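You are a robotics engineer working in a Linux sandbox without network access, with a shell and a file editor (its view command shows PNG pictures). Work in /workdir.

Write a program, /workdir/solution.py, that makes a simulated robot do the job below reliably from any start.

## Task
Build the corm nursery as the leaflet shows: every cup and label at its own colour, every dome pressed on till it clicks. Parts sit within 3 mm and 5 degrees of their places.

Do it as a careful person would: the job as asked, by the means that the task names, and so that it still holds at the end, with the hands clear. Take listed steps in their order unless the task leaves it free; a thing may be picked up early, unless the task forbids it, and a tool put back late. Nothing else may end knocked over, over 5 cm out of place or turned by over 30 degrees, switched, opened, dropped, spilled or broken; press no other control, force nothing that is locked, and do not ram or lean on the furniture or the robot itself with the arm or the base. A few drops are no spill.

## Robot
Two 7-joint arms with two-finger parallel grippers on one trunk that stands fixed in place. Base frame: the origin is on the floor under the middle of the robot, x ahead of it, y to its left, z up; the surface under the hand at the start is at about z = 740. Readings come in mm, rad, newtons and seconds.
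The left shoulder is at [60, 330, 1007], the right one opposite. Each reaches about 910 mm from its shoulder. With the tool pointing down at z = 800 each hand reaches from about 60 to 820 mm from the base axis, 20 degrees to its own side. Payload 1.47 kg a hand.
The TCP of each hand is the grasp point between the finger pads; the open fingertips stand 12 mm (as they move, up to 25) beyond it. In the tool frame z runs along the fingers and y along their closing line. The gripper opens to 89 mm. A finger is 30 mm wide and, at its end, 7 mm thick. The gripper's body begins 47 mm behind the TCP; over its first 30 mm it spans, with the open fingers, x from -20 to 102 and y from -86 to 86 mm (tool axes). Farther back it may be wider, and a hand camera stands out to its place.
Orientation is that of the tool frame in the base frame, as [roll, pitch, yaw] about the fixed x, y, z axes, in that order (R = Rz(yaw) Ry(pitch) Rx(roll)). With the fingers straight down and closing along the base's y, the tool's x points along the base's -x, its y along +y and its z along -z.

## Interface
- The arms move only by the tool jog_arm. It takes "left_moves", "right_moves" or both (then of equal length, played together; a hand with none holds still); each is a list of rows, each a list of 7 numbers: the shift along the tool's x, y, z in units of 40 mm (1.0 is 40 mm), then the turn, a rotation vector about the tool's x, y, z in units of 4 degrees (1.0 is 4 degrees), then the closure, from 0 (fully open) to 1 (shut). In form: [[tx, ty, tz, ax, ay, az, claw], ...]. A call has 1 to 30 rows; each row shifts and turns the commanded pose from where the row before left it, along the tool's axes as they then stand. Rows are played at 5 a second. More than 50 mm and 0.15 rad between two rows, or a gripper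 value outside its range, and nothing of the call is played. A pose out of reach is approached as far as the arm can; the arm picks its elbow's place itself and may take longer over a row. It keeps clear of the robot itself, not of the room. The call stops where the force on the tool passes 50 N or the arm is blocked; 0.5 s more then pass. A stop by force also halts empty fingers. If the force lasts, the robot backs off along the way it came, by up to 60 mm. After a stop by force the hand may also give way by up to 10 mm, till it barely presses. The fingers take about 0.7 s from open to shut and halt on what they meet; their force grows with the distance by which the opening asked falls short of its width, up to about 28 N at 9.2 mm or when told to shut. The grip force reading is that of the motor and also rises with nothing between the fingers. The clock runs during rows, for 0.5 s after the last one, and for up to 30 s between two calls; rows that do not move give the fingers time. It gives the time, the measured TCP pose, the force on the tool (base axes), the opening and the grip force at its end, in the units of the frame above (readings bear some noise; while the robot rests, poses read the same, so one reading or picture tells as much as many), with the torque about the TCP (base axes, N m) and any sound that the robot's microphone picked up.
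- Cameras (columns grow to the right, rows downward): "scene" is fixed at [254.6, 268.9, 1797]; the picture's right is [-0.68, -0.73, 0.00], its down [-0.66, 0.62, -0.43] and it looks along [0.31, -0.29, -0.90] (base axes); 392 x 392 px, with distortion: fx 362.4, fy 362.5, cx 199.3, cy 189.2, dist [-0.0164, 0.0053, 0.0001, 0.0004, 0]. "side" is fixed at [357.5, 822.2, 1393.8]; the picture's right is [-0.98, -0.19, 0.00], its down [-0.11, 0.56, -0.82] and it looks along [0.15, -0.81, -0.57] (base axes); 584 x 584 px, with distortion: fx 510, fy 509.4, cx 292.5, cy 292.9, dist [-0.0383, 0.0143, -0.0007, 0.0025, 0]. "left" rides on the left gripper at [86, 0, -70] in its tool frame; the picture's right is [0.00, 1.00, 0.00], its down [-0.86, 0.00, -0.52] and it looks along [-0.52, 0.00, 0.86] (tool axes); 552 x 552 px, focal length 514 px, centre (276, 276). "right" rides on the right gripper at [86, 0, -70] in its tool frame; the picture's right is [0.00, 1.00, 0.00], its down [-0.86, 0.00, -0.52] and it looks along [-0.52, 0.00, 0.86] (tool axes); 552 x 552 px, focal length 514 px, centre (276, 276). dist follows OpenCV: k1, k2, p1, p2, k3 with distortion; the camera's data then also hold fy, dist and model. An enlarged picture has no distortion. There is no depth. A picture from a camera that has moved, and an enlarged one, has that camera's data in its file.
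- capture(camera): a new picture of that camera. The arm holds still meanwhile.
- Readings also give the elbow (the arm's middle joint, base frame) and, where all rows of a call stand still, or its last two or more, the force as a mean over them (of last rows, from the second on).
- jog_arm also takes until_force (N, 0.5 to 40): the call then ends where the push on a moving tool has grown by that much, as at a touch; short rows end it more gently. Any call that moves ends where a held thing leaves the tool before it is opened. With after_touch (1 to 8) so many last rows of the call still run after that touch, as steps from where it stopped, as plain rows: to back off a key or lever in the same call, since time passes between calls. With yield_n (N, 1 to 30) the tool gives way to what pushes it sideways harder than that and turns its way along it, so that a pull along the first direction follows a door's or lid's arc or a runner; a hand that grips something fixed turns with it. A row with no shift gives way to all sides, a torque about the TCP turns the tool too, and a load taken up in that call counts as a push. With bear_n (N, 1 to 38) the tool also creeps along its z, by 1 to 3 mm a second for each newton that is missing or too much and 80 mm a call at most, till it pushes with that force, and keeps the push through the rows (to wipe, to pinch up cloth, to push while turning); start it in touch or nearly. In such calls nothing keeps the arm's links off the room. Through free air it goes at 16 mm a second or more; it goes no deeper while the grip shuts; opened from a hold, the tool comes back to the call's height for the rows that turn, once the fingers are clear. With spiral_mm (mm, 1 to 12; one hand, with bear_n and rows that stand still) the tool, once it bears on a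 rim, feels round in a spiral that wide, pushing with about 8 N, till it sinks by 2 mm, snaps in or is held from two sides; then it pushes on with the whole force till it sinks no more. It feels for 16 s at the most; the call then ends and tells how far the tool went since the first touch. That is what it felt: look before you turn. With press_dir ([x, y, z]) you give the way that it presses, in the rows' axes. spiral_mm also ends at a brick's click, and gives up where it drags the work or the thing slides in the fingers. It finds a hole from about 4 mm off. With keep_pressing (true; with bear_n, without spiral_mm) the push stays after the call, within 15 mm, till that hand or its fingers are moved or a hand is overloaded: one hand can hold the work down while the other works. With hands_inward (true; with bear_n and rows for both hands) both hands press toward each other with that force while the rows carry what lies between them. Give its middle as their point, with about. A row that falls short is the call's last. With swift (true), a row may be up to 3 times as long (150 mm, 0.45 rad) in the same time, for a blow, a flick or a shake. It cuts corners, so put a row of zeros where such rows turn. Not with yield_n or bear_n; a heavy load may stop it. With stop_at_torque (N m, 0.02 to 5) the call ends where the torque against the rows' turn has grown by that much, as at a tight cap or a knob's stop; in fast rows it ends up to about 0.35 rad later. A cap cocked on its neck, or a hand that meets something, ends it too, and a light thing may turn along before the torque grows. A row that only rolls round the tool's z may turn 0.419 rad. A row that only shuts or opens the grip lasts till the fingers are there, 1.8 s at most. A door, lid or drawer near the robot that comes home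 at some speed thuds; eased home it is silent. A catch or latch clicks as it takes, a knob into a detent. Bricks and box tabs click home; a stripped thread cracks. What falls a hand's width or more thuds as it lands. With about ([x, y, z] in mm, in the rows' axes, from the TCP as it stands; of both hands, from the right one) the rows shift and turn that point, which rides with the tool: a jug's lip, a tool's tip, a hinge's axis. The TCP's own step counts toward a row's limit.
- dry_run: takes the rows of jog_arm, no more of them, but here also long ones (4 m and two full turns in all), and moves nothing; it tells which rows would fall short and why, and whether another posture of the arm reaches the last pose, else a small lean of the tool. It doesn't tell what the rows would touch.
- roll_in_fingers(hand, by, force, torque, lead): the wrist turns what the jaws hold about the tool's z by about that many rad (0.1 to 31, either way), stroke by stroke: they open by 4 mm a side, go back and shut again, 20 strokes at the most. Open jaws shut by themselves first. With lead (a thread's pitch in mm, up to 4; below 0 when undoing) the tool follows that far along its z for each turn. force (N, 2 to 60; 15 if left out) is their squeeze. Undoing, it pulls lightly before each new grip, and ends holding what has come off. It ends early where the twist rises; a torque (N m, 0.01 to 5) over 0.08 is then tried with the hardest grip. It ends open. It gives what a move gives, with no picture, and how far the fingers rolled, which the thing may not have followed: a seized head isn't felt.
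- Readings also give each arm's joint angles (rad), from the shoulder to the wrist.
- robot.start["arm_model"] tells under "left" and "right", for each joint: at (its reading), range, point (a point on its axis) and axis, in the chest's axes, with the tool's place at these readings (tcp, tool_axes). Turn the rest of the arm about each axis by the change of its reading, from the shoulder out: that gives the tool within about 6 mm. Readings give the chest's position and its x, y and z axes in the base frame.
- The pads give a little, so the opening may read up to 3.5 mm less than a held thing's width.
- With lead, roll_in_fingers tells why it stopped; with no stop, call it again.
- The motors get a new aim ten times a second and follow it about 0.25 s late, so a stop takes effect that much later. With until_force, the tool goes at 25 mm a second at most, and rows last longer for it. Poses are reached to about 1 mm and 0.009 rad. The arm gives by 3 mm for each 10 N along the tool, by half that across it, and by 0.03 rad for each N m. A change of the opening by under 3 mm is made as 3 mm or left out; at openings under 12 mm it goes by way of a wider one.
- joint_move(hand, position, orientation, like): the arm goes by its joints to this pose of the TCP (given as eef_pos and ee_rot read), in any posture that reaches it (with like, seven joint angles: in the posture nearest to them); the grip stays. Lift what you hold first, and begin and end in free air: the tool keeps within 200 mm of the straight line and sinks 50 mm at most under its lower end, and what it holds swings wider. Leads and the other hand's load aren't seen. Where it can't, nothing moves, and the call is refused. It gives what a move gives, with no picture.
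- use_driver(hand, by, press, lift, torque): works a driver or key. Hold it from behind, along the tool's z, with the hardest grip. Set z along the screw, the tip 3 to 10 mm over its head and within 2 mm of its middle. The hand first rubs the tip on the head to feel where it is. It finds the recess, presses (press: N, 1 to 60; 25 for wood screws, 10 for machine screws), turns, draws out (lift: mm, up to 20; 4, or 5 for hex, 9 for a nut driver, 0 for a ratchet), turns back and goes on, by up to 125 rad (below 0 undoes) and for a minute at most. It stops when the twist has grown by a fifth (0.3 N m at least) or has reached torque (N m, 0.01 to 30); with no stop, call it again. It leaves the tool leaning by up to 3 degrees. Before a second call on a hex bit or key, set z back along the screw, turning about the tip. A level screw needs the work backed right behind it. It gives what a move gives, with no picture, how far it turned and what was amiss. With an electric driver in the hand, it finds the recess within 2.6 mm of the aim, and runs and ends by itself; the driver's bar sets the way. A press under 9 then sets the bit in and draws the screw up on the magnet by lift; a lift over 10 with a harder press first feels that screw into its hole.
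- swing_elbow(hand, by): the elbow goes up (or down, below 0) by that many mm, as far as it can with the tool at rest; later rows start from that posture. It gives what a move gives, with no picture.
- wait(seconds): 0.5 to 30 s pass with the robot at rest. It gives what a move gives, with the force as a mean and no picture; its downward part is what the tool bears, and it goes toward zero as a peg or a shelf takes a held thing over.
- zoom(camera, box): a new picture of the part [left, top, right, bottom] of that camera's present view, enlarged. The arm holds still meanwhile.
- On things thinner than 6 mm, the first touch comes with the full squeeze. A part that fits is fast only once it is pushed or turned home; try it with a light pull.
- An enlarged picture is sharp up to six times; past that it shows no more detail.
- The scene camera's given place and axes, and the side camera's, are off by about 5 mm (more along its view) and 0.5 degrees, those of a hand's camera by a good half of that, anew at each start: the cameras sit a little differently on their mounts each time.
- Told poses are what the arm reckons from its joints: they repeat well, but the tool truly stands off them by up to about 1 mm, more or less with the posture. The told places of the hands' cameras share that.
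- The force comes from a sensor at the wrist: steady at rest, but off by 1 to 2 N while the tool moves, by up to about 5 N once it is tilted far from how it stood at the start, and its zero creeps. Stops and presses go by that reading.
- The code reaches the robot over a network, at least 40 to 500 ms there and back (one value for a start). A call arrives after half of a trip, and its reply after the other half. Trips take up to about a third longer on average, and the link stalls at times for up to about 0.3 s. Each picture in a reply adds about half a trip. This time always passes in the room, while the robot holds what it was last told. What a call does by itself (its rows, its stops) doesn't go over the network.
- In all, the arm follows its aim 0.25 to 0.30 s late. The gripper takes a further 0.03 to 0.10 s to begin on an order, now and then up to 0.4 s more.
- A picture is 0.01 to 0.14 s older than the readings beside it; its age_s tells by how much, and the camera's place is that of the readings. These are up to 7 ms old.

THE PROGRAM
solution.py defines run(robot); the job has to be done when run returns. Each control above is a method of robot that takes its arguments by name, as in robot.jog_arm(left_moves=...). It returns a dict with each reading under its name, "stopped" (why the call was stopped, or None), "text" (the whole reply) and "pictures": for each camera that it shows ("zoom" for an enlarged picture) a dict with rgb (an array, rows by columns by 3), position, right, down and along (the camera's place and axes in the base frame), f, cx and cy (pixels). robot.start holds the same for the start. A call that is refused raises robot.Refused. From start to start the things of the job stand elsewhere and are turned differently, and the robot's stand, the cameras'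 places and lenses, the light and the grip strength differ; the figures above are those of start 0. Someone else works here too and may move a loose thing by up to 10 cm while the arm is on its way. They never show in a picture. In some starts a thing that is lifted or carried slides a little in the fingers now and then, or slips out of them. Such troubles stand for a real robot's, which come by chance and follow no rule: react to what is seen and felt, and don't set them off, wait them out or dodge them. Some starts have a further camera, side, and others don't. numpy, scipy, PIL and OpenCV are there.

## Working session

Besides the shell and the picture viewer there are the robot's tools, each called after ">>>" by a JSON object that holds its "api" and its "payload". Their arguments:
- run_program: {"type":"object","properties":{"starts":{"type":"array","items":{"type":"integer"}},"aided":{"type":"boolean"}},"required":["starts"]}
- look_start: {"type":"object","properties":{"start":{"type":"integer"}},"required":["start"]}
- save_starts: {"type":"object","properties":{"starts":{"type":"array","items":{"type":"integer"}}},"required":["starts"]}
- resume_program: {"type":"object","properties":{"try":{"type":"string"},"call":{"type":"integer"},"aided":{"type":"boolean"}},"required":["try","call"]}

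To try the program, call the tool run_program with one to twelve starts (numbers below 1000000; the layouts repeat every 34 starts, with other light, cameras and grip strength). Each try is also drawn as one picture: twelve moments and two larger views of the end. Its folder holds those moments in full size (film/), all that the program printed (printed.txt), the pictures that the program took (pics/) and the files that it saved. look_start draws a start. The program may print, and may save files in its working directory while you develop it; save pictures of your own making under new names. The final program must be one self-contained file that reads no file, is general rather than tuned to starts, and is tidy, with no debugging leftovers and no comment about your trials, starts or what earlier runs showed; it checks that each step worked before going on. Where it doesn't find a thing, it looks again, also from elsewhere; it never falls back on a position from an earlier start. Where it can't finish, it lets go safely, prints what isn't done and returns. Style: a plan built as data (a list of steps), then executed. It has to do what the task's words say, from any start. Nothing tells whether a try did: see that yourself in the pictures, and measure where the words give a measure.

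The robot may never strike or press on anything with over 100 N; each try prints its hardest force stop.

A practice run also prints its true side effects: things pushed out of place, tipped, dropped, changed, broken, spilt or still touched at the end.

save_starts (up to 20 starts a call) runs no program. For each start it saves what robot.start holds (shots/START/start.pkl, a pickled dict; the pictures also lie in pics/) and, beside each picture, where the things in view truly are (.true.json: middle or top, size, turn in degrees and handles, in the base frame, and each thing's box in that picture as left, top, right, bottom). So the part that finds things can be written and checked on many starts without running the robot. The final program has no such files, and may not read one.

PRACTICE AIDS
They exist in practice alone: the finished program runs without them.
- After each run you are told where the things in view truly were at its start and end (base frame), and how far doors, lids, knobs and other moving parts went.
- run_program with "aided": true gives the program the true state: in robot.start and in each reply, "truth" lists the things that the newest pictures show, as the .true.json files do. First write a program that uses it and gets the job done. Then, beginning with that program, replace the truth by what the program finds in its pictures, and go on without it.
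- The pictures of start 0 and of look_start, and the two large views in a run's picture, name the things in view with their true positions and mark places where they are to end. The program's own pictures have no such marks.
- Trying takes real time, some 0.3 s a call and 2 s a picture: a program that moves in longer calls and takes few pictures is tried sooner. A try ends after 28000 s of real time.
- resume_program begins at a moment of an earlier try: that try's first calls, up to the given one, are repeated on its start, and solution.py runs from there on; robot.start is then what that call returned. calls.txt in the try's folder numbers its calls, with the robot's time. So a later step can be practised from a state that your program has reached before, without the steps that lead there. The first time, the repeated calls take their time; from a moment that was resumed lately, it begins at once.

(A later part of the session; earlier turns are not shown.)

```bash
cd /workdir && cat src/c_shapes.py src/f_room.py
```

```text
# ---------------------------------------------------------------- the parts' shapes
# A shape is a list of solids and marks. Its origin is the middle of the part's foot.


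def circle(centre, radius, gap):
    count = max(12, int(2 * np.pi * radius / gap))
    a = np.arange(count) * 2 * np.pi / count
    return (centre + radius * np.c_[np.cos(a), np.sin(a), 0 * a]), np.c_[-np.sin(a), np.cos(a), 0 * a]


def line(start, end, gap):
    count = max(3, int(np.linalg.norm(end - start) / gap))
    share = (np.arange(count)[:, None] + 1.0) / (count + 1)
    return start + share * (end - start), np.tile(unit(end - start), (count, 1))


def box_points(low, high, gap):
    steps = [np.linspace(a, b, int(np.ceil((b - a) / gap)) + 1) for a, b in zip(low, high)]
    points = np.stack(np.meshgrid(*steps), -1).reshape(-1, 3)
    return points[((points == low) | (points == high)).any(1)]


class Lathe:
    """A solid of revolution from (radius, height) corners; rims names those that show as circles."""

    def __init__(self, corners, rims, at=(0, 0, 0), opaque=True):
        self.corners, self.rims, self.at, self.opaque = np.array(corners, float), rims, vec(*at), opaque

    def skin(self):
        return np.vstack([circle(self.at + UP * height, radius, 6.0)[0] for radius, height in self.corners])

    def edges(self, eye, gap):
        found = [circle(self.at + UP * self.corners[i, 1], self.corners[i, 0], gap) for i in self.rims]
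        eye = eye - self.at
        slopes = np.diff(self.corners, axis=0)
        for i in set(range(1, len(slopes))) - set(self.rims):
            points, tangents = circle(UP * self.corners[i, 1], self.corners[i, 0], gap)
            outward, height = (np.cross(tangents, UP) * (eye - points)).sum(1), eye[2] - self.corners[i, 1]
            below, above = (dz * outward - dr * height > 0 for dr, dz in slopes[i - 1:i + 1])
            found.append((self.at + points[below != above], tangents[below != above]))
        for (r0, z0), (r1, z1) in zip(self.corners, self.corners[1:]):
            if z1 - z0 < 2.0:
                continue
            cosine = (r0 + (r1 - r0) / (z1 - z0) * (eye[2] - z0)) / max(np.hypot(*eye[:2]), 1e-6)
            for sign in (-1, 1) if abs(cosine) < 0.9 else ():
                a = np.arctan2(eye[1], eye[0]) + sign * np.arccos(cosine)
                out = vec(np.cos(a), np.sin(a), 0)
                found.append(line(self.at + r0 * out + z0 * UP, self.at + r1 * out + z1 * UP, gap))
        return found

    def hides(self, points, eye):
        hidden = np.zeros(len(points), bool)
        if not self.opaque:
            return hidden
        start, way = points - self.at, unit(eye - points)
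        radii, heights = self.corners.T
        middle = UP * heights.mean() - start
        nearest = (middle * way).sum(1)
        size = np.hypot(radii.max(), np.abs(heights - heights.mean()).max())
        near = np.flatnonzero(np.linalg.norm(middle - nearest[:, None] * way, axis=1) < size)
        steps = np.maximum(nearest[near, None] - size, 0.6) + np.linspace(0, 2 * size, 50)
        probe = start[near, None] + steps[..., None] * way[near, None]
        radius = np.interp(probe[..., 2], heights + 1e-6 * np.arange(len(heights)), radii, left=0, right=0)
        hidden[near] = (np.hypot(probe[..., 0], probe[..., 1]) < radius - 0.15).any(1)
        return hidden


class Block:
    """A box between two corners."""

    def __init__(self, low, high, shows=True):
        self.low, self.high, self.shows = np.minimum(vec(*low), high), np.maximum(vec(*low), high), shows

    def skin(self):
        return box_points(self.low, self.high, 14.0)

    def edges(self, eye, gap):
        found = []
        for axis in range(3) if self.shows else ():
            for first, second in ((0, 0), (0, 1), (1, 0), (1, 1)):
                start = np.where(np.roll([0, first, second], axis), self.high, self.low)
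                end = start.copy()
                end[axis] = self.high[axis]
                found.append(line(start, end, gap))
        return found

    def hides(self, points, eye):
        way = eye - points + 1e-9
        a, b = (self.low + 0.05 - points) / way, (self.high - 0.05 - points) / way
        enter, leave = np.minimum(a, b).max(1), np.maximum(a, b).min(1)
        return (enter < leave) & (leave > 0) & (enter < 1)


class Marks:
    """Circles (x, y, z, radius) and rectangles (x, y, z, half length, half width, corner) on level faces."""

    def __init__(self, circles=(), rectangles=()):
        self.circles, self.rectangles = circles, rectangles

    def skin(self):
        return np.zeros((0, 3))

    def edges(self, eye, gap):
        found = [circle(vec(x, y, z), radius, gap) for x, y, z, radius in self.circles]
        for x, y, z, a, b, corner in self.rectangles:
            for s in (-1, 1):
                found.append(line(vec(x - a + corner, y + s * b, z), vec(x + a - corner, y + s * b, z), gap))
                found.append(line(vec(x + s * a, y - b + corner, z), vec(x + s * a, y + b - corner, z), gap))
        return found

    def hides(self, points, eye):
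        return np.zeros(len(points), bool)


PEGS = [(x, y) for x in (-121.0, 121.0) for y in (-54.0, 54.0)]
RINGS = {"white": [(x, -36.0) for x in (-50.0, 20.0, 90.0)], "purple": [(x, 36.0) for x in (-50.0, 20.0, 90.0)]}
SOCKETS = {"white": (-103.0, -27.5), "purple": (-103.0, 27.5)}
STAND_SLOTS = [(0.0, y, 8.0) for y in (-30.0, 30.0)]
HANDLE = -15.0
BASE_FLOOR, LEG_SHOULDER, DECK_PLATE, CUP_FLANGE, CUP_STEP, KNOB_TOP = 6.0, 31.0, 4.0, 28.0, 41.0, 55.0

SHAPES = {
    "base": [Marks(rectangles=[(0, 0, 15.5, 142.2, 75.2, 13), (0, 0, 15.5, 139, 72, 11), (0, 0, 1, 141.6, 74.6, 13)]),
             Block((-141.5, -74.5, 0), (141.5, 74.5, 5.9), shows=False),
             *[Lathe([(4, 6), (4, 18.3), (2.3, 20)], (0, 1, 2), (x, y, 0)) for x, y in PEGS]],
    "leg": [Lathe([(8, 0), (8, 31), (3.8, 31), (3.8, 37.5), (1.9, 40)], (0, 1, 2, 3, 4))],
    "deck": [Marks([(x, y, 4, r) for row in RINGS.values() for x, y in row for r in (22.2, 28.5)]
                   + [(x, y, 4, 4.4) for x, y in PEGS],
                   [(0, 0, 4, 132, 66, 0)] + [(x, y, 24, a, b, 0) for x, y in SOCKETS.values()
                                              for a, b in ((9.5, 5), (7.8, 3.3))]),
             Block((-132, -66, 0), (132, 66, 4), shows=False),
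             Block((HANDLE - 10, -5, 4), (HANDLE + 10, 5, 28), shows=False),
             *[Block((x - 9.5, y - 5, 4), (x + 9.5, y + 5, 24), shows=False) for x, y in SOCKETS.values()]],
    "cup": [Lathe([(17, 0), (20.3, 27), (25, 27), (25, 41), (22, 41), (22, 47.5), (20.7, 49), (19.5, 49)],
                  (0, 2, 3, 5, 7))],
    "dome": [Lathe([(7.9, 43), (7.9, 53.5), (7, 55)], (0, 2)),
             Lathe([(25, 0), (25, 27), (24.2, 32.7), (21.8, 37.6), (18.2, 40.9), (14, 42)], (0,), opaque=False)],
    "label": [Block((-4.5, -1.2, 0), (4.5, 1.2, 2.5), shows=False), Block((-6, -1.5, 2.5), (6, 1.5, 50)),
              Block((-21.8, -1.5, 50.2), (21.8, 1.5, 78))],
    "stand": [Marks(rectangles=[(0, 0, 7.5, 18, 50, 3)]),
              *[Block((-9.5, y - 5, 8), (9.5, y + 5, 28), shows=False) for _, y, _ in STAND_SLOTS]],
}
SHAPES["peg"] = [Lathe([(4, 0), (4, 12.3), (2.3, 14)], (0, 1, 2))]
SHAPES["dull dome"] = [Lathe(solid.corners, solid.rims) for solid in SHAPES["dome"]]
SHAPES["frame"] = SHAPES["base"][:2] + [Lathe(SHAPES["leg"][0].corners, (0, 1, 2, 3, 4), (x, y, BASE_FLOOR))
                                        for x, y in PEGS]

# Room that each part takes: (x, y, half length, half width, rounding, height).
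ROOM = {
    "base": [(0, 0, 142, 75, 0, 6), *[(0, y, 140, 0, 2, 16) for y in (-73, 73)],
             *[(x, 0, 0, 73, 2, 16) for x in (-140, 140)], *[(x, y, 0, 0, 4, 20) for x, y in PEGS]],
    "leg": [(0, 0, 0, 0, 8, 40)],
    "deck": [(0, 0, 132, 66, 0, 4), (HANDLE, 0, 10, 5, 0, 28), *[(x, y, 9.5, 5, 0, 24) for x, y in SOCKETS.values()]],
    "cup": [(0, 0, 0, 0, 25, 49), (0, 0, 0, 0, 18, 72)],
    "dome": [(0, 0, 0, 0, 25, 42), (0, 0, 0, 0, 8, 56)],
    "label": [(0, 0, 22, 2, 0, 78)],
    "stand": [(0, 0, 18, 50, 0, 8), *[(0, y, 9.5, 5, 0, 30) for y in (-30, 30)]],
}


@dataclass(eq=False)
class Thing(Pose):
    kind: str = None
    colour: str = None
    match: float = 0.0
    stray: bool = False

    @property
    def shape(self):
        return SHAPES[self.kind]

    @property
    def sort(self):
        return self.kind, self.colour

    @property
    def skin(self):
        """Points all over the thing."""
        return self.point(np.vstack([solid.skin() for solid in self.shape]))

    @property
    def lowest(self):
        return self.skin[:, 2].min()


@dataclass(eq=False)
class Fingers(Thing):
    opening: float = FULL_OPENING

    @property
    def shape(self):
        inner, tip = self.opening / 2 - 1.0, tip_depth(self.opening)
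        return [Block((-17, s * inner, tip - 55), (17, s * (inner + 20), tip + 3), shows=False) for s in (-1, 1)]



# ---------------------------------------------------------------- room for the hand


@dataclass(frozen=True)
class Hold:
    """How a part is held."""
    width: float         # between the pads
    low: float           # of the fingertips' lowest corner, over the part's foot
    sides: tuple         # of the part on which the camera may be
    release: float       # by which the fingers open to let it go
    centre: float = 0.0  # of the grip, along the part's x
    gap: float = 18.0    # by which the fingers are open as they come down
    aside: float = 0.0   # by which the pads are off the part's middle

    def pose(self, side, tilt):
        """The tool's pose in the part's frame."""
        axes, slant = tool_axes(side, tilt), np.sin(np.radians(tilt))
        tips = vec(self.centre, 0, self.low) + turn(UP, side) @ vec(9 * slant + self.aside, 0, 15 * abs(slant))
        return Pose(tips - tip_depth(self.width) * axes[:, 2], axes)


ALL_ROUND = tuple(range(0, 360, 10))
FITTING_HOLDS = {
    "leg": Hold(16, 13, ALL_ROUND, 14),
    "deck": Hold(20, 8, (90, 270), 16, HANDLE),
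    "cup": Hold(50, 29.5, ALL_ROUND, 8),
    "dome": Hold(16, 44, ALL_ROUND, 18),
    "label": Hold(3, 58, (0, 180), 14),
}
RIGHTING_HOLDS = {
    "leg": [Hold(16, low, ALL_ROUND, 14) for low in (3, 11)],
    "cup": [Hold(50, low, ALL_ROUND, 14) for low in (20, 28)],
    "dome": [Hold(50, low, ALL_ROUND, 14) for low in (-4, 3, 12)],
    "label": [Hold(44, low, (90, 270), 10) for low in (42, 50, 58)],
}
PRESSING_GAP = 4.0  # between the fingertips and a dome's knob before they press
PRESSING_HOLDS = {tilt: Hold(0, KNOB_TOP + PRESSING_GAP, ALL_ROUND, 0, aside=11.0 * bool(tilt)) for tilt in (0, 8, 14, 20, 26)}
GRIP_STRETCH = {"leg": (6, 25), "cup": (31, 37), "dome": (6, 21), "label": (56, 72)}
FITTING_TILTS, RIGHTING_TILTS = (0, 8, 14, 20, 26, 32, 40), tuple(range(-60, 181, 10))
DECK_EDGES = ((123, 0, 0), (-123, 0, 180), (-95, 58, 90), (-95, -58, -90))  # x, y and the way off the deck
HAND_GAP = 22  # kept between the two hands
TIPPING_LEAN = {"leg": 10, "deck": 10, "cup": 20, "dome": 25}


def shifting_holds(part):
    """Holds, each with its tilts and its extra cost, for a part that is only to be moved or stood up."""
    if part.lean > 45 and part.kind in RIGHTING_HOLDS:
        return [(replace(hold, gap=gap), RIGHTING_TILTS, cost)
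                for hold in RIGHTING_HOLDS[part.kind] for gap, cost in ((18, 0), (8, 3))]
    return [(replace(FITTING_HOLDS[part.kind], gap=gap, aside=aside), (-20, -10, *FITTING_TILTS), cost)
            for gap, aside, cost in ((18, 0, 0), (8, 0, 3), (8, -9, 5), (8, 9, 5))]


def hand_points(*openings, fineness=1):
    """Points on the hand's skin in the tool's frame, with the fingers at each of the openings."""
    boxes = [((-25, -50, -60), (25, 50, -47), 17), ((-40, -50, -150), (40, 50, -75), 25),
             ((75, -15, -98), (108, 15, -65), 15), ((-57, -20, -118), (-40, 20, -80), 20),
             ((-55, -55, -260), (55, 55, -150), 37)]
    for opening in openings:
        y, tip = opening / 2, tip_depth(opening)
        finger = [((-15, y, tip - 40), (15, y + 7, tip), 8), ((-10, y + 7, tip - 38), (10, y + 14, tip - 9), 10),
                  ((-10, y + 7, tip - 52), (10, y + 19, tip - 38), 14), ((-8, y + 19, tip - 66), (8, y + 30, tip - 53), 16),
                  ((-8, y + 30, tip - 85), (8, y + 42, tip - 66), 19)]
        boxes += finger + [((a[0], -b[1], a[2]), (b[0], -a[1], b[2]), gap) for a, b, gap in finger]
    return np.vstack([box_points(low, high, gap / fineness) for low, high, gap in boxes])


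class Relief:
    """A map of heights, to tell how far points lie under them."""

    def __init__(self, heights):
        self.maps = {0: heights.astype(np.float32)}

    @classmethod
    def of_things(cls, things):
        heights = np.full(MAP_SHAPE, TABLE)
        for thing in things:
            for cloud in corners(thing):
                cells = np.round(16 * (cloud[:, 1::-1] - MAP_CORNER[::-1]) / MAP_CELL).astype(np.int32)
                inside = cv2.fillConvexPoly(np.zeros(MAP_SHAPE, np.uint8), cv2.convexHull(cells), 1, shift=4) > 0
                heights[inside] = np.maximum(heights[inside], cloud[:, 2].max())
        return cls(heights)

    @classmethod
    def of_clutter(cls, cells):
        """Unknown things are taken to be the taller the wider they are."""
        inward = MAP_CELL * cv2.distanceTransform(cells, cv2.DIST_L2, 3)
        return cls(TABLE + np.minimum(np.minimum(8 * inward, 60 + 2 * inward), 260))

    @classmethod
    def of_shut_hand(cls, tool):
        heights, points = np.zeros(MAP_SHAPE), tool.point(hand_points(0, fineness=3))
        np.maximum.at(heights, map_cells(points), points[:, 2])
        return cls(heights)

    def widened(self, margin):
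        if margin not in self.maps:
            self.maps[margin] = cv2.dilate(self.maps[0], (np.hypot(*stencil(margin)) <= margin + 0.5).astype(np.uint8))
        return self.maps[margin]

    def overlap(self, points, margin):
        """How far the points must rise to clear all that lies within the margin of them."""
        return float((self.widened(margin)[map_cells(points)] - points[:, 2]).max())


def crowding(points, post):
    """The cost of having a hand's points so near the room that the other hand takes."""
    if post.overlap(points, HAND_GAP) > -8.0:
        return np.inf
    return np.clip(post.overlap(points, 2 * HAND_GAP) + 40, 0, 80) / 12


def pose_cost(arm, pose, points, relief, clutter):
    """How awkward it is to bring the hand straight down to this pose; infinite where it can't be done."""
    points = pose.point(points)
    if pose.lean < 100 or relief.overlap(points, 0) > -1.0:
        return np.inf
    strain = max(arm.strain(pose), arm.strain(pose.moved(UP * 90), 6.0))
    if strain == np.inf:
        return np.inf
    tight = sum(cost * (relief.overlap(points, margin) > -1.0) for margin, cost in ((2, 20), (4, 6), (8, 2), (14, 0.7)))
    crowded = sum(cost * np.clip(clutter.overlap(points, margin) / 20, 0, 3) for margin, cost in ((0, 10), (12, 3), (26, 1)))
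    crowded += crowding(points, arm.mate.post) if arm.mate.post else 0.0
    snagged = sum(20 * (apart(pose, snag) < 30 and np.trace(pose.axes.T @ snag.axes) > 2.5) for snag in arm.snags)
    return tight + crowded + snagged + strain + (wrap(pose.yaw) / 120) ** 2


def steadying_poses(deck):
    """Poses that bring the shut fingertips onto a free part of the deck's edge, with the hand leaning away from it."""
    for (x, y, outward), aside, lean, side in product(DECK_EDGES, range(-60, 61, 20), (30, 40, 50, 60), (-90, 90)):
        frame = turn(UP, deck.yaw + outward + aside) @ turn((0, 1, 0), lean)
        yield Pose(deck.point((x, y, DECK_PLATE)) + frame @ vec(-7, 0, tip_depth(0)), frame @ tool_axes(side, 0))


def bite(pose, thing, hold):
    """How far within the pads' rim the fingers take a lying part's axis."""
    x, _, z = pose.local(thing.point(np.outer(np.linspace(*GRIP_STRETCH[thing.kind], 9), UP))).T
    return np.minimum(15 - np.abs(x), tip_depth(hold.width) - z).max() + 4.0 * (thing.kind == "label")


def best_grip(arm, thing, hold, tilt, gap, relief, clutter):
    """The cost and the tool's pose, in the thing's frame, of the best way to have the hand on it at this tilt."""
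    points, best = hand_points(hold.width, hold.width + gap), (np.inf, None)
    for side in hold.sides:
        pose, cost = thing.carry(hold.pose(side, tilt)), 0.0
        if abs(pose.axes[2, 1]) > 0.6:
            continue
        if thing.lean > 45 and thing.kind in GRIP_STRETCH:
            pose = pose.moved(UP * max(relief.overlap(pose.point(points), 0) + 1.2, 0.0))
            depth = bite(pose, thing, hold)
            cost = max(8 - depth, 0) if depth > 3 else np.inf
        cost += pose_cost(arm, pose, points, relief, clutter) + 10 * abs(pose.axes[2, 1])
        if cost < best[0]:
            best = cost, thing.relate(pose)
    return best
```

```bash
cd /workdir && sed -n 1,380p src/g_job.py
```

```text
# ---------------------------------------------------------------- the plan

DECK_FOOT = BASE_FLOOR + LEG_SHOULDER
CUP_FOOT = DECK_FOOT + DECK_PLATE - CUP_FLANGE
DOME_FOOT = CUP_FOOT + CUP_STEP


@dataclass(frozen=True)
class Seating:
    """How a kind of part goes into its seat."""
    entry: float   # how far over the seat it first meets the nursery
    slack: float   # how much too high the hand may end, as the part may have slid in the fingers
    pushes: tuple  # in N, tried one after the other


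SEATING = {"leg": Seating(14, 4.5, (10, 12, 15)), "deck": Seating(9, 2.5, (8, 12, 15)), "cup": Seating(27, 6, (5, 8)),
           "dome": Seating(8, 4.5, (5, 8)), "label": Seating(22, 9, (6, 10))}


@dataclass(frozen=True)
class Step:
    """One entry of the plan; a part's seat is given in the frame of the nursery's base."""
    name: str
    action: str
    kind: str = None
    seat: tuple = None
    colour: str = None


def build_plan():
    rings = [(f"{colour} cup {n}", colour, x, y) for colour, row in RINGS.items() for n, (x, y) in enumerate(row, 1)]
    return [
        Step("measure the cameras and find the parts", "prepare"),
        *[Step(f"leg {n} on its peg", "fit", "leg", (x, y, BASE_FLOOR)) for n, (x, y) in enumerate(PEGS, 1)],
        Step("deck on the legs", "fit", "deck", (0, 0, DECK_FOOT)),
        *[Step(f"{cup} in its ring", "fit", "cup", (x, y, CUP_FOOT), colour) for cup, colour, x, y in rings],
        *[Step(f"dome on {cup}", "fit", "dome", (x, y, DOME_FOOT)) for cup, _, x, y in rings],
        *[Step(f"dome on {cup} pressed till it clicks", "press_home", None, (x, y, DOME_FOOT)) for cup, _, x, y in rings],
        *[Step(f"{colour} label in its socket", "fit", "label", (x, y, DECK_FOOT + DECK_PLATE), colour)
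          for colour, (x, y) in SOCKETS.items()],
        Step("look over the finished nursery", "sign_off"),
    ]


# ---------------------------------------------------------------- the table, and getting about over it

SURVEY_SPOTS = ((470, 330, 21), (720, 330, 30), (710, 50, 30), (470, 50, 21))
SURVEY_HEIGHT, FREE_AIR = 1250.0, 1020.0
CLOSE_UPS = ((-75, 12), (0, 36), (75, 12), (0, 0))


class Table:
    """Knows what stands where, and moves the arms between the things."""

    def __init__(self, robot, plan):
        self.plan, self.done, self.heard, self.clicked = plan, [], Counter(), set()
        self.arms = [Arm(robot, side, self.heard) for side in ("left", "right")]
        self.arms[0].mate, self.arms[1].mate = self.arms[::-1]
        self.views, self.backdrops, self.tints = [], None, {}
        self.base, self.stand, self.loose = None, None, []
        self.doubted, self.last_mishap = None, Pose(np.zeros(3))
        self.clutter = Relief(np.full(MAP_SHAPE, TABLE))

    def seat(self, step):
        return self.base.carry(Thing(vec(*step.seat), kind=step.kind, colour=step.colour))

    def fitted(self, but=None):
        return [self.seat(step) for step in self.done if step.kind and step.seat != but]

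    def things(self, but=None):
        return [thing for thing in (self.base, self.stand, *self.loose, *self.fitted()) if thing not in (None, but)]

    def neighbours(self, part):
        return [thing for thing in self.things(but=part) if apart(thing, part) < 130 or thing.kind == "deck"]

    def wanted(self):
        return Counter((step.kind, step.colour) for step in self.plan if step.kind and step not in self.done)

    def park(self, arm):
        if not arm.post and np.linalg.norm(arm.tool.place - arm.rest.place) > 20:
            self.travel(arm, arm.rest)

    def use(self, arm, helped=False):
        """Frees the arm and takes the other out of the way; if helped, the other may go on steadying the deck."""
        for helper in self.arms:
            if helper.post and (helper is arm or not helped):
                self.park(helper.mate)
                helper.post, helper.claw = None, 1.0
                helper.ease_off()
                helper.move(helper.aim.moved(UP * 70))
        for other in self.arms:
            if other is not arm:
                self.park(other)

    def swing(self, arm, goal):
        """Lifts the hand into free air and brings it over the goal by the joints, which unwinds the arm."""
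        level = max(FREE_AIR, arm.aim.place[2] + self.rise_needed(arm, [arm.aim], 40) + 70)
        over = arm.within_reach(goal.moved(UP * max(FREE_AIR - goal.place[2], 0)))
        for stop in (arm.aim.moved(UP * max(level - arm.aim.place[2], 0)), arm.rest):
            try:
                arm.move(stop)
            except Trouble:
                if self.rise_needed(arm, [arm.tool], 40) > -55:
                    raise
            if arm.take_posture(over) or arm.take_posture(arm.rest):
                return
        arm.stuck = False

    def rise_needed(self, arm, poses, margin):
        """How far the poses must rise for the hand and its load to pass over everything."""
        points = np.vstack([hand_points(arm.opening, FULL_OPENING * (1 - arm.claw)), *([arm.held.skin] if arm.held else [])])
        points = np.vstack([pose.point(points) for pose in poses])
        return max(Relief.of_things(self.things()).overlap(points, margin), self.clutter.overlap(points, 0) - margin,
                   arm.mate.post.overlap(points, HAND_GAP) if arm.mate.post else -np.inf)

    def travel(self, arm, goal):
        """Goes up, across and down to the goal; the hand is held upright where it can't cross tilted."""
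        if arm.wound_up or not arm.held and max(arm.aim.place[2], goal.place[2]) > FREE_AIR + 50:
            self.swing(arm, goal)
        start = arm.aim
        stops = [pose.moved(UP * (min(start.place[2], goal.place[2]) - pose.place[2])) for pose in (start, goal)]
        if not all(arm.reaches(pose.moved(UP * 60), 0.0) for pose in arm.path(*stops)):
            stops[1:1] = [arm.within_reach(Pose(pose.place, tool_axes(pose.yaw, 0))) for pose in stops if pose.lean < 150]
        route = [pose for pair in zip(stops, stops[1:]) for pose in arm.path(*pair, step=12.0)]
        level = stops[0].place[2] + max(self.rise_needed(arm, [stops[0], *route], 22) + 18, 0)
        arm.move(*[pose.moved(UP * max(level - pose.place[2], 0)) for pose in (start, *stops[1:-1], goal)], goal)

    def hover(self, arm, pose, least):
        """Travels to where the hand stands clear above the pose, and takes a picture there."""
        self.travel(arm, arm.within_reach(pose.moved(UP * max(least, self.rise_needed(arm, [pose], 22) + 14))))
        view = arm.look()
        sort_colours(view, self.tints[arm])
        return view

    def back_off(self, arm):
        lift = max(self.rise_needed(arm, [arm.tool], 10) + 14, 35)
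        arm.move(arm.aim.moved(UP * (arm.tool.place[2] + lift - arm.aim.place[2])))

    def close_ups(self, point, distance, arm=None):
        """Pictures of the point from several sides."""
        arm = arm or self.arms[int(point[1] < 0)]
        self.use(arm)
        arm.claw, views = 0.0, []
        for side, tilt in CLOSE_UPS:
            poses = (aimed_at(point, distance, arm.bearing(point) + side * 0.97 ** abs(n), tilt + 3 * n)
                     for n in sorted(range(-10, 20), key=abs))
            views += [self.hover(arm, pose, 0) for pose in [pose for pose in poses if arm.strain(pose) < 3][:1]]
        if len(views) < 2:
            raise Trouble("the camera can't be brought over the place")
        return views

    def scan(self):
        """Takes pictures of the whole table from above."""
        self.views = []
        for arm in self.arms:
            self.use(arm)
            arm.claw, views = 0.0, []
            for x, y, tilt in SURVEY_SPOTS:
                self.travel(arm, aimed_at(vec(x, arm.sign * y, SURVEY_HEIGHT), 0, 0, tilt))
                views.append(arm.look())
            self.tints[arm] = wood_tint(views)
            for view in views:
                sort_colours(view, self.tints[arm])
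            self.views += views

    def measure_mounts(self):
        wood, _, purple, grey = mosaic(self.views, TABLE + DECK_PLATE)
        deck, count = find_deck(wood, purple, grey), len(SURVEY_SPOTS)
        for arm, views in ((self.arms[1], self.views[count:]), (self.arms[0], self.views[:count])):
            arm.mount_error = measure_mount(self.close_ups(deck.place, 290, arm), deck)
            for view in views:
                view.set_mount(arm.mount_error)

    def find_nursery(self):
        """Finds the base, by the deck once that is on."""
        if self.wanted()["deck", None]:
            wood, green, _, _ = mosaic(self.views, TABLE + BASE_FLOOR)
            base = confirm(self.views, find_green_plate("base", wood, green), 5, 3)
            turned = self.base and abs(wrap(base.yaw - self.base.yaw)) > 90
            return replace(base, axes=turn(UP, 180 * bool(turned)) @ base.axes)
        wood, _, purple, grey = mosaic(self.views, TABLE + DECK_FOOT + DECK_PLATE)
        on_deck = [self.base.relate(part) for part in self.fitted() if part.kind in ("cup", "label")]
        decks = [confirm(self.views, replace(guess.moved(UP * DECK_FOOT), kind="deck"), 8, 3,
                         others=[guess.carry(part) for part in on_deck])
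                 for guess in (self.base, find_deck(wood, purple, grey))]
        return replace(max(decks, key=lambda deck: deck.match).moved(-UP * DECK_FOOT), kind="base")

    def take_stock(self):
        """Finds the nursery and all that stands upright on the table in the pictures of the last scan."""
        views, wanted, base = self.views, self.wanted(), self.find_nursery()
        wood, green, purple, grey = mosaic(views, TABLE + BASE_FLOOR)
        stand = confirm(views, find_green_plate("stand", wood, green), 2, 4)
        if min(base.match, stand.match) < 0.25:
            raise Trouble("the nursery's base or the labels' stand wasn't found")
        self.base, self.stand, self.loose = base, stand, []
        if wanted["deck", None]:
            self.loose += [deck for deck in [confirm(views, find_deck(wood, purple, grey), 6, 3)] if deck.match > 0.7]
        self.loose += find_round_parts(views, wanted, self.things())
        self.loose += find_labels(views, self.stand, [colour for colour in SOCKETS if wanted["label", colour]])
        if self.doubted:
            self.loose = [part for part in self.loose if part.sort != self.doubted.sort or apart(part, self.doubted) > 6]
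        self.backdrops = self.backdrops or [find_backdrop(view, self.things()) for view in views]
        self.clutter = Relief.of_clutter(find_clutter(views, self.things()))

    def hints(self, views, backdrops, kind, colour):
        """Where the patch of a part that isn't accounted for may be, likeliest first."""
        things = self.things()
        if kind == "deck":
            layers = [(height, *mosaic(views, TABLE + height)) for height in (4, 16, 28, 40)]
            decks = [find_deck(wood, purple, grey).moved(UP * height) for height, wood, _, purple, grey in layers]
            return sorted(decks, key=lambda deck: -deck.match)[:1]
        evidence = [patch_evidence(view, things, kind, colour) * (1 - mask)[..., None] for view, mask in zip(views, backdrops)]
        relief = Relief.of_things(things)
        floor, ceiling = np.minimum(relief.widened(0), TABLE + DECK_FOOT + DECK_PLATE), relief.widened(30) + 60
        hints = [Thing(place, kind=kind, colour=colour, match=mark)
                 for mark, place in find_patches(views, evidence, kind, floor, ceiling)]
        return sorted(hints, key=lambda hint: -hint.match * (1 + (apart(hint, self.last_mishap) < 160)))

    def search(self, kind, colour):
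        """Looks closely, from several sides, wherever a missing part may lie."""
        for hint in self.hints(self.views, self.backdrops, kind, colour)[:4]:
            views = self.close_ups(hint.place, 320 if kind == "deck" else 230)
            nearer = [near for near in self.hints(views, [1 - view.free for view in views], kind, colour)
                      if apart(near, hint) < 40]
            part = find_pose(views, (nearer or [hint])[0], self.neighbours(hint))
            if part.match > 0.48 and not any(old.kind == kind and np.linalg.norm(old.place - part.place) < 12
                                             for old in self.things()):
                self.loose.append(part)
                self.clutter = Relief.of_clutter(find_clutter(self.views, self.things()))
                return
        raise Trouble(f"a {kind} wasn't found")

    def holds(self, views, step):
        """Whether the pictures show the step's part in its seat."""
        seat = self.seat(step)
        others = [thing for thing in (self.base, *self.fitted(but=step.seat)) if apart(thing, seat) < 160]
        fit = settle(views, sweep(views, seat, (2, 2, 0, 0, 0, 0), others), (2, 2, 2, 3, 3, 0), others)
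        alike = step.kind != "dome" or max(likeness(view, fit) for view in views) > 0.3
        return alike and fit.match > 0.4 and np.linalg.norm(fit.place - seat.place) < 3.0 and fit.lean < 4.0

    def measure_nursery(self, views, others=()):
        """Finds the nursery again, close to where it was."""
        fitted = self.fitted()
        deck = next((part for part in fitted if part.kind == "deck"), None)
        guess = deck or replace(self.base, kind="frame" if len(fitted) == len(PEGS) else "base")
        hiding = [replace(part, kind="dull dome") if part.kind == "dome" else part
                  for part in fitted if part is not deck and guess.kind != "frame"]
        fit = locate(views, guess, 6, 2 if deck or len(views) > 1 else 0, [*others, *hiding])
        if fit.match < 0.42:
            raise Trouble("the nursery isn't where it was")
        base = fit.carry(guess.relate(self.base))
        self.base = replace(base, place=vec(*base.place[:2], TABLE), axes=turn(UP, base.yaw))

    def inspect(self):
        """Takes the steps whose parts have left their seats off the list of those done."""
        has_deck = not self.wanted()["deck", None]
        steps = [step for step in self.done if step.kind and (step.kind == "leg") != has_deck]
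        if not steps:
            return []
        views = self.close_ups(self.base.place + UP * DECK_FOOT, 330)
        self.measure_nursery(views)
        for step in reversed(steps):
            covered = step.kind == "cup" and any(top.kind == "dome" and top.seat[:2] == step.seat[:2] for top in self.done)
            if not (covered or self.holds(views, step)
                    or self.holds(self.close_ups(self.seat(step).place + UP * 30, 220), step)):
                self.done.remove(step)
        return [step for step in steps if step not in self.done]

    def find_all(self):
        """Accounts for every part, in the pictures of the last scan or in closer ones."""
        self.take_stock()
        self.inspect()
        for kind, colour in (self.wanted() - Counter(part.sort for part in self.loose)).elements():
            self.search(kind, colour)


# ---------------------------------------------------------------- handling the parts

TRIES, DETOURS, DETOUR_COST, DRAG_LENGTH = 8, 2, 45.0, 48.0
STEADYING_PUSH, CLICKING_PUSHES = 4.0, (8, 14, 18, 22, 27, 32)  # N


@dataclass
class Way:
    """Which arm takes which part, and the tool's pose in the frame of the part and of its seat."""
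    cost: float
    arm: Arm
    part: Thing
    hold: Hold
    pick: Pose
    put: Pose = None


class Builder(Table):
    """Does the steps of the plan."""

    def ways(self, part, hold, tilts):
        relief = Relief.of_things(self.things(but=part))
        for arm, tilt in product(self.arms, tilts):
            if arm.mate.post and arm.sign * (arm.mate.tool.place[1] - part.place[1]) > 0:
                continue
            cost, pick = best_grip(arm, part, hold, tilt, hold.gap, relief, self.clutter)
            if pick:
                cost += 3 * arm.shortfalls + 15 * bool(arm.post) - arm.sign * part.place[1] / 1000
                yield tilt, Way(cost, arm, part, hold, pick)

    def candidates(self, step):
        """The loose parts that suit the step; one that has strayed comes before the others."""
        parts = [part for part in self.loose if part.sort == (step.kind, step.colour)]
        return [part for part in parts if part.stray][:1] or parts

    def best_slot(self, arm, label, hold, tilt):
        """The cost, the grip and the place in the stand's frame of the best free slot for the label."""
        relief, labels = Relief.of_things(self.things(but=label)), [part for part in self.loose if part.kind == "label"]
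        slots = [Thing(vec(*slot), kind="label", colour=label.colour) for slot in STAND_SLOTS]
        return min(((*best_grip(arm, self.stand.carry(slot), hold, tilt, hold.release, relief, self.clutter), slot)
                    for slot in slots if all(apart(self.stand.carry(slot), other) > 10 for other in labels)),
                   key=lambda option: option[0], default=(np.inf, None, None))

    def righting_cost(self, way, tilt):
        """How hard it will be to stand up a part that is held at this tilt."""
        if way.part.kind == "label":
            return min(self.best_slot(way.arm, way.part, way.hold, tilt)[0], 30)
        most = TIPPING_LEAN[way.part.kind]
        tool = Pose(np.zeros(3), tool_axes(0, tilt - np.clip(tilt, -most, most)))
        foot = tool.carry(way.part.carry(way.pick).relate(way.part)).lowest
        grounded = tool.point(hand_points(way.hold.width))[:, 2].min() < foot + 1.0
        return 30.0 if grounded or tool.lean < 112 else (tilt / 60) ** 2

    def choose_way(self, step):
        """The best way of a part to its seat or, failing that, to a better place on the table."""
        parts, seat, hold = self.candidates(step), self.seat(step), FITTING_HOLDS[step.kind]
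        relief = Relief.of_things(self.things(but=parts[0] if len(parts) == 1 else None))
        puts = {(arm, tilt): best_grip(arm, seat, hold, tilt, hold.release, relief, self.clutter)
                for arm in self.arms for tilt in FITTING_TILTS}
        ways = [replace(way, cost=way.cost + puts[way.arm, tilt][0] + tilt / 12, put=puts[way.arm, tilt][1])
                for part in parts if part.lean < 45 for tilt, way in self.ways(part, hold, FITTING_TILTS)]
        if min((way.cost for way in ways), default=np.inf) > DETOUR_COST:
            ways += [replace(way, cost=way.cost + DETOUR_COST + extra + self.righting_cost(way, tilt))
                     for part in parts for other, tilts, extra in shifting_holds(part)
                     for tilt, way in self.ways(part, other, tilts)]
        return min((way for way in ways if way.cost < np.inf), key=lambda way: way.cost, default=None)

    def look_closely(self, view, part):
        fit = locate([view], part, 8, 4 * (part.kind in ("deck", "label") or part.lean > 45), self.neighbours(part))
        if fit.match < (0.7 if part.kind == "deck" else 0.4) or not (part.stray or likeness(view, fit) > 0.3):
            raise Trouble(f"the {part.kind} isn't where it was")
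        return fit

    def pick(self, way):
        arm, hold, kind = way.arm, way.hold, way.part.kind
        self.use(arm, helped=True)
        arm.claw, self.doubted = 0.0, way.part
        part = self.look_closely(self.hover(arm, way.part.carry(way.pick), 45), way.part)
        pose = part.carry(way.pick)
        arm.claw = 1 - (hold.width + hold.gap) / FULL_OPENING
        height = arm.aim.place[2] - pose.place[2]
        arm.move(pose.moved(UP * height))
        grazing = Relief.of_things(self.things(but=way.part)).overlap(pose.point(hand_points(hold.width)), 0) > -2.0
        touched = arm.lower(height - 8 * grazing, 5.0, 5.0) or grazing and arm.lower(14, 1.5, 3.0)
        if touched and arm.tool.place[2] - pose.place[2] > 3.0:
            raise Trouble(f"the hand met something on its way to the {kind}")
        arm.set_opening(0)
        if not arm.grips(hold.width):
            raise Trouble(f"the fingers didn't close on the {kind}")
        self.loose.remove(way.part)
        held = arm.tool.relate(part)
        arm.held = held.moved((0, -held.point((hold.centre, 0, hold.low))[1], 0))
        arm.hold, arm.origin, self.doubted = hold, part, None

    def measure_load(self, view, arm, jolted=False):
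        """Finds how the part sits in the fingers; it may have slid. A label seen edge on shows only its height well."""
        if not arm.grips(arm.hold.width):
            raise Trouble(f"the {arm.held.kind} slipped out of the fingers")
        load, frame, pivot = arm.load, arm.tool.axes, arm.tool.point((0, 0, tip_depth(arm.hold.width) - 7))
        if load.kind == "label" and arm.hold.width < 6 and not jolted:
            load = rough = sweep([view], load.moved(-3 * UP), (0, 0, 5, 0, 0, 0), step=0.7)
        else:
```

```bash
cd /workdir && sed -n 380,741p src/g_job.py
```

```text
        else:
            rough = sweep([view], load, (9, 0, 9, 0, 12, 0), frame=frame, pivot=pivot)
        play = (2, 0.5, 2, 0.7, 1.5, 1.0 * (load.kind == "deck"))
        kept, slid = (settle([view], guess, play, frame=frame, pivot=pivot) for guess in (load, rough))
        arm.held = arm.tool.relate(slid if slid.match > kept.match + 0.12 else kept)

    def measure_seat(self, view, step, load):
        """The step's seat as it shows in a picture taken over it."""
        if step.kind != "deck":
            self.measure_nursery([view], [load])
        seat = self.seat(step)
        if step.kind == "leg":
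            peg = locate([view], replace(seat, kind="peg"), 3, 0, [load])
            return seat.moved((peg.place - seat.place) * (peg.match > 0.4))
        if step.kind == "dome":
            cup = Thing(seat.place - UP * CUP_STEP, kind="cup")
            deck = next(part for part in self.fitted() if part.kind == "deck")
            return seat.moved(settle([view], cup, (1, 1, 0, 0, 0, 0), [load, deck]).place - cup.place)
        return seat

    def insert(self, arm, seat):
        """Brings the held part down into the seat; tells whether it got as deep as it should."""
        spin = arm.load.yaw - seat.yaw
        spin = spin if arm.hold.sides is ALL_ROUND else 180 * round(spin / 180)
        goal = replace(seat, axes=turn(UP, spin) @ seat.axes).carry(arm.held.inverse())
        seating, height = SEATING[seat.kind], arm.aim.place[2] - goal.place[2]
        arm.move(goal.moved(UP * height))
        if arm.lower(height - seating.entry - 6, 5.0, 5.0):
            return False
        arm.move(goal.moved(UP * (seating.entry + 6) + (goal.place - arm.tool.place) * (0.6, 0.6, 0)))
        if not arm.lower(seating.entry + 13, 2.0, 4.0):
            return False
        for push in seating.pushes:
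            if not arm.grips(arm.hold.width):
                return False
            arm.press(push, 10)
            short = arm.tool.place[2] - goal.place[2]
            if short < 2.0:
                break
        if self.clicked:
            arm.lean(1.5)
        return short < seating.slack

    def let_go(self, arm):
        """Opens the fingers and lifts the hand off the part, which is given back as it then stands."""
        part, arm.held = arm.load, None
        arm.set_opening(arm.hold.width + arm.hold.release)
        return part

    def put(self, arm, pose, measure_seat):
        """Carries the held part to the pose and brings it home in the seat that measure_seat finds there."""
        kind = arm.held.kind
        aside = pose.moved(turn(UP, pose.yaw) @ vec(-22 * (kind != "deck"), 0, 0))
        for attempt in range(3):
            view = self.hover(arm, aside, SEATING[kind].entry + 12)
            self.measure_load(view, arm, jolted=attempt > 0)
            if self.insert(arm, measure_seat(view)):
                return self.let_go(arm)
            self.back_off(arm)
        raise Trouble(f"the {kind} doesn't go home")

    def resting_attitudes(self, arm):
        """Attitudes of the tool, each with its cost, that stand its load up or leave it as it lay."""
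        options = [(arm.origin.axes @ arm.held.axes.T, 20)]
        if arm.held.kind in TIPPING_LEAN:
            most = TIPPING_LEAN[arm.held.kind]
            leans = (0, most / 2, most) if abs(arm.held_tilt) > 30 else (0,)
            options = options * bool(arm.origin.lean > 45) + [
                (tool_axes(0, arm.held_tilt - np.sign(arm.held_tilt) * lean), 6 * lean / most) for lean in leans]
        return options

    def free_places(self, arm, near):
        """Poses of the tool that leave its load on a bare part of the table, best first."""
        relief, found = Relief.of_things(self.things()), []
        points = hand_points(arm.hold.width, arm.hold.width + arm.hold.release)
        spots = [vec(x, y, TABLE) for x in range(320, 801, 20) for y in range(-480, 481, 20)]
        spots = sorted([vec(*near.place[:2], TABLE), *spots], key=lambda spot: np.linalg.norm(spot - near.place))
        for (axes, extra), spin in product(self.resting_attitudes(arm), range(0, 360, 20)):
            pose = Pose(np.zeros(3), turn(UP, spin + arm.tool.yaw - heading(axes[:, 0])) @ axes)
            load, margin = pose.carry(arm.held), 8 if arm.held.kind == "deck" else 26
            foot = vec(*load.place[:2], max(min(load.lowest, pose.point(points)[:, 2].min() - 1.2), load.lowest - 4.0))
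            pose, cloud = pose.moved(-foot), load.skin - foot + UP
            bare = (spot for spot in spots if max(ground.overlap(cloud + spot, margin) for ground in (relief, self.clutter)) < 0)
            for spot in islice((spot for spot in bare if arm.reaches(pose.moved(spot))), 12):
                cost = pose_cost(arm, pose.moved(spot), points, relief, self.clutter) + np.linalg.norm(spot - near.place) / 80
                if load.lean > 45:
                    regrip = Pose(vec(*(spot + pose.place)[:2], TABLE + 34), tool_axes(heading(load.axes[:, 2]), -35))
                    cost += min(pose_cost(arm, regrip, points, relief, self.clutter), 60)
                found.append((cost + extra + abs(wrap(spin)) / 120, pose.moved(spot)))
        return [pose for cost, pose in sorted(found, key=lambda pair: pair[0]) if cost < np.inf]

    def return_label(self, arm):
        """Puts the held label into a free slot of the stand, if the hand gets to one."""
        _, grip, slot = self.best_slot(arm, arm.held, arm.hold, arm.held_tilt)
        if grip is None:
            return None

        def measure_slot(view):
            labels = [part for part in self.loose if part.kind == "label"]
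            self.stand = locate([view], self.stand, 5, 3, [arm.load, *labels])
            return self.stand.carry(slot)
        self.put(arm, self.stand.carry(slot).carry(grip), measure_slot)
        return self.stand.carry(slot)

    def stand_on_table(self, arm, near):
        """Leaves the held part on a bare place, upright if the arm can turn it so."""
        places = self.free_places(arm, near)
        while places:
            meant = places[0].carry(arm.held)
            self.measure_load(self.hover(arm, places[0], 25), arm)
            pose = meant.moved(UP * (arm.load.place[2] - meant.place[2])).carry(arm.held.inverse())
            if arm.reaches(pose):
                arm.move(pose)
            if arm.lower(arm.load.lowest - TABLE + 8, 3.0, 3.0) and arm.load.lowest < TABLE + 8:
                part = self.let_go(arm)
                upright = replace(part, place=vec(*part.place[:2], TABLE), axes=turn(UP, part.yaw), stray=False)
                return upright if part.lean < 45 else part
            self.back_off(arm)
            places = [other for other in places if apart(other, places[0]) > 70]
        raise Trouble(f"there is no room to set the {arm.held.kind} down")

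    def set_down(self, arm, near):
        """Stands the held part on the table, or a label in the stand."""
        part = arm.held.kind == "label" and self.return_label(arm) or self.stand_on_table(arm, near)
        self.loose.append(part)
        self.back_off(arm)
        if part.stray:
            raise Trouble(f"the {part.kind} had to be laid down another way round")

    def drag(self, part):
        """Rolls a lying part into the open under the tips of the shut fingers."""
        relief, skin, options = Relief.of_things(self.things(but=part)), part.skin, []
        top = skin[skin[:, 2] > skin[:, 2].max() - 1.5].mean(0)
        for yaw in heading(part.axes[:, 2]) + np.arange(0, 360, 30):
            way = turn(UP, yaw)[:, 0]
            crowding = sum(max(ground.overlap(skin + length * way, margin), 0) for ground in (relief, self.clutter)
                           for length in (15, 25, 35) for margin in (0, 6, 12))
            for arm, side, tilt in product(self.arms, (yaw, yaw + 180), (0, 15, 30)):
                axes = tool_axes(side, tilt)
                pose = Pose(top - 12 * way - tip_depth(0) * axes[:, 2] + UP * 15 * np.sin(np.radians(tilt)), axes)
                cost = sum(pose_cost(arm, end, hand_points(0), relief, self.clutter)
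                           for end in (pose.moved(UP * 2), pose.moved(UP * 2 + DRAG_LENGTH * way)))
                options.append((cost + crowding + tilt + 60 * abs(way @ part.axes[:, 2]), arm, pose, way))
        cost, arm, pose, way = min(options, key=lambda option: option[0])
        if cost < np.inf:
            self.use(arm)
            arm.claw = 1.0
            self.travel(arm, pose.moved(UP * 20))
            if arm.lower(28, 2.0, 2.5):
                arm.press(4, 20, DRAG_LENGTH * way)
            self.back_off(arm)

    def steps_like(self, step):
        """The step, and those still open that do the same at other seats."""
        return [step] + [other for other in self.plan if (other.action, other.kind) == (step.action, step.kind)
                         and other is not step and other not in self.done]

    def best_post(self, helper, step):
        """Where the helper can hold the deck and leaves the other hand most room for this step and its like."""
        deck = next(part for part in self.fitted() if part.kind == "deck")
        relief, seats, options = Relief.of_things(self.things()), [], []
        holds = {tilt: FITTING_HOLDS[step.kind] if step.kind else PRESSING_HOLDS[tilt] for tilt in (0, 14, 26)}
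        fingers, fist = hand_points(holds[0].width, holds[0].width + holds[0].release), hand_points(0)
        for seat in map(self.seat, self.steps_like(step)):
            poses = [seat.carry(hold.pose(side, tilt)) for tilt, hold in holds.items() for side in hold.sides]
            grips = [(pose_cost(helper.mate, pose, fingers, relief, self.clutter) + (180 - pose.lean) / 12,
                      pose.point(fingers)) for pose in poses]
            seats.append(sorted(grips, key=lambda grip: grip[0])[:60:1 + len(grips) // 50])
        for pose in steadying_poses(deck):
            own_side = -helper.sign * pose.axes[1, 2]
            cost = pose_cost(helper, pose.moved(UP * 3), fist, relief, self.clutter) - 2 * own_side
            if own_side > 0.15 and cost < 12:
                post = Relief.of_shut_hand(pose)
                costs = [min(own + crowding(points, post) for own, points in grips) for grips in seats]
                options.append((cost + costs[0] / 4 + min(max(costs), 30), pose))
        cost, pose = min(options, key=lambda option: option[0], default=(np.inf, None))
        return pose if cost < np.inf else None

    def steady(self, helper, step):
        """Holds the deck down with the helper's fingertips, if there is room; a hand that held it so far stays till then."""
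        pose = self.best_post(helper, step)
        if pose is None:
            return
        self.use(helper, helped=True)
        helper.claw = 1.0
        self.travel(helper, pose.moved(UP * 30))
        if helper.lower(25, 2.5, 3.0):
            raise Trouble("the hand met something on its way to the deck")
        helper.press(STEADYING_PUSH, 10, keep_pressing=True)
        if abs(helper.tool.place[2] - pose.place[2]) > 4.0:
            raise Trouble("the hand didn't come to rest on the deck")
        helper.post = Relief.of_shut_hand(helper.tool)

    def pressing_pose(self, arm, step):
        """The cost and the tool's pose, in the seat's frame, of the best way to have the fingertips over a dome's knob."""
        relief, seat, options = Relief.of_things(self.things()), self.seat(step), []
        for tilt, hold in PRESSING_HOLDS.items():
            cost, pose = best_grip(arm, seat, hold, tilt, 0, relief, self.clutter)
            options.append((cost + tilt / 3, pose))
        return min(options, key=lambda option: option[0])

    def choose_presser(self, step):
        """The arm that presses a dome, and its pose; the other one is brought to steady the deck."""
        def effort(arm):
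            return not arm.mate.post, sum(min(self.pressing_pose(arm, other)[0], 50) for other in self.steps_like(step))

        for arm in sorted(self.arms, key=effort):
            if not arm.mate.post:
                self.steady(arm.mate, step)
            if pose := self.pressing_pose(arm, step)[1]:
                return arm, pose
        raise Trouble("no hand gets to the dome's knob")

    def take_clicks(self):
        """Whether a click was heard since the last time of asking."""
        return self.heard.pop("snap", 0) + self.heard.pop("click", 0) > 0

    def reopen(self, action, seat=None):
        """Takes the steps with this action, at one seat or at all, off the list of those done."""
        self.done = [step for step in self.done if step.action != action or seat not in (None, step.seat)]

    def empty_hands(self):
        """Sets down whatever is still held and lifts the hands clear."""
        for arm in (arm for arm in self.arms if not arm.post):
            if arm.held and arm.grips(arm.hold.width):
                self.set_down(arm, arm.origin)
            elif arm.claw > 0:
                arm.held = None
                arm.set_opening(max(arm.opening, 0) + 8)
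                self.swing(arm, arm.rest)
            arm.claw = 0.0

    # ---- the actions of the plan

    def prepare(self, step):
        for arm in self.arms:
            self.swing(arm, arm.rest)
        self.scan()
        self.measure_mounts()
        self.find_all()

    def open_way(self, step):
        """A way of a part straight to its seat; if there is none, the part is first stood up or moved."""
        for _ in range(DETOURS + 1):
            way, part = self.choose_way(step), self.candidates(step)[0]
            if not (way and way.put) and any(arm.post for arm in self.arms):
                self.use(None)
                way = self.choose_way(step)
            if way is None:
                if part.lean > 45:
                    self.drag(part)
                break
            if way.put:
                return way
            self.pick(way)
            self.set_down(way.arm, way.part if way.part.stray else self.seat(step))
        raise Trouble(f"no hand gets both to a {step.kind} and to its seat")

    def fit(self, step):
        way = self.open_way(step)
        if self.clicked and not way.arm.mate.post:
            self.steady(way.arm.mate, step)
            way = self.open_way(step)
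        arm = way.arm
        if step.kind == "deck":
            self.measure_nursery(self.close_ups(self.base.place + UP * DECK_FOOT, 300, arm))
        self.pick(way)
        self.take_clicks()
        part = self.put(arm, self.seat(step).carry(way.put), lambda view: self.measure_seat(view, step, arm.load))
        if step.kind == "deck" and abs(wrap(part.yaw - self.base.yaw)) > 90:
            self.base = replace(self.base, axes=turn(UP, 180) @ self.base.axes)
        if step.kind == "dome":
            self.reopen("press_home", step.seat)
            (self.clicked.add if self.take_clicks() else self.clicked.discard)(step.seat)
        self.done.append(step)
        self.back_off(arm)
        arm.claw = 0.0
        view = self.hover(arm, replace(arm.tool, place=vec(*arm.tool.place[:2], self.seat(step).carry(way.put).place[2])), 45)
        if not self.holds([view], step):
            raise Trouble(f"the {step.kind} doesn't show in its seat")

    def press_home(self, step):
        """Presses a dome's knob with the shut fingertips, harder and harder till it clicks."""
        arm, pose = self.choose_presser(step)
        self.use(arm, helped=True)
        arm.claw = 1.0
        view = self.hover(arm, self.seat(step).carry(pose), 40)
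        self.measure_nursery([view])
        if not self.holds([view], replace(step, kind="dome")):
            raise Trouble("the dome doesn't show on its cup")
        pose = self.seat(step).carry(pose)
        arm.move(pose.moved(UP * 4))
        self.take_clicks()
        touched = arm.lower(PRESSING_GAP + 12, 1.0, 3.0) and arm.tool.place[2] < pose.place[2] + 1.0
        for push in CLICKING_PUSHES if touched else ():
            arm.lean(push)
            if self.take_clicks():
                self.clicked.add(step.seat)
                break
        arm.ease_off()
        self.back_off(arm)
        if not touched or step.seat not in self.clicked:
            self.reopen("fit", step.seat)
            raise Trouble("the dome didn't click")

    def sign_off(self, step):
        undone = self.inspect()
        if undone:
            raise Trouble("not in place: " + ", ".join(step.name for step in undone))
        self.use(None)

    def execute(self, refusal):
        """Works through the plan; after any trouble it takes stock anew and goes on from the first open step."""
        troubles, lost = Counter(), False
        while step := next((step for step in self.plan if step not in self.done), None):
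            try:
                if lost:
                    self.empty_hands()
                    if step.action != "prepare":
                        self.scan()
                        self.find_all()
                    lost = False
                    continue
                getattr(self, step.action)(step)
                if step not in self.done:
                    self.done.append(step)
                if self.heard.pop("pop", 0):
                    self.reopen("press_home")
                    raise Trouble("a dome was heard to come loose")
            except (Trouble, refusal) as trouble:
                print(f"{step.name}: {trouble}")
                arm = max(self.arms, key=lambda arm: (not arm.post, apart(arm.tool, arm.rest)))
                arm.snags.append(arm.tool)
                self.last_mishap = arm.tool
                troubles[step], lost = troubles[step] + 1, True
                if troubles[step] >= TRIES:
                    self.done = [other for other in self.done if other is not step]
                    return

    def release(self, arm):
        """Lowers a part that couldn't be set down in a better place till it rests on something, and lets go."""
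        if arm.held:
            arm.lower(arm.load.lowest - TABLE + 8, 3.0, 3.0)
            self.let_go(arm)
            self.back_off(arm)

    def stand_down(self, refusal):
        """Leaves the hands empty and clear, as far as that can be done."""
        for action, *arguments in ((self.empty_hands,), *[(self.release, arm) for arm in self.arms], (self.use, None)):
            try:
                action(*arguments)
            except (Trouble, refusal) as trouble:
                print(f"while clearing the hands: {trouble}")


def run(robot):
    plan = build_plan()
    builder = Builder(robot, plan)
    builder.execute(robot.Refused)
    builder.stand_down(robot.Refused)
    open_steps = [step.name for step in plan if step not in builder.done]
    print("Not done: " + "; ".join(open_steps) if open_steps else "The nursery is built.")
```

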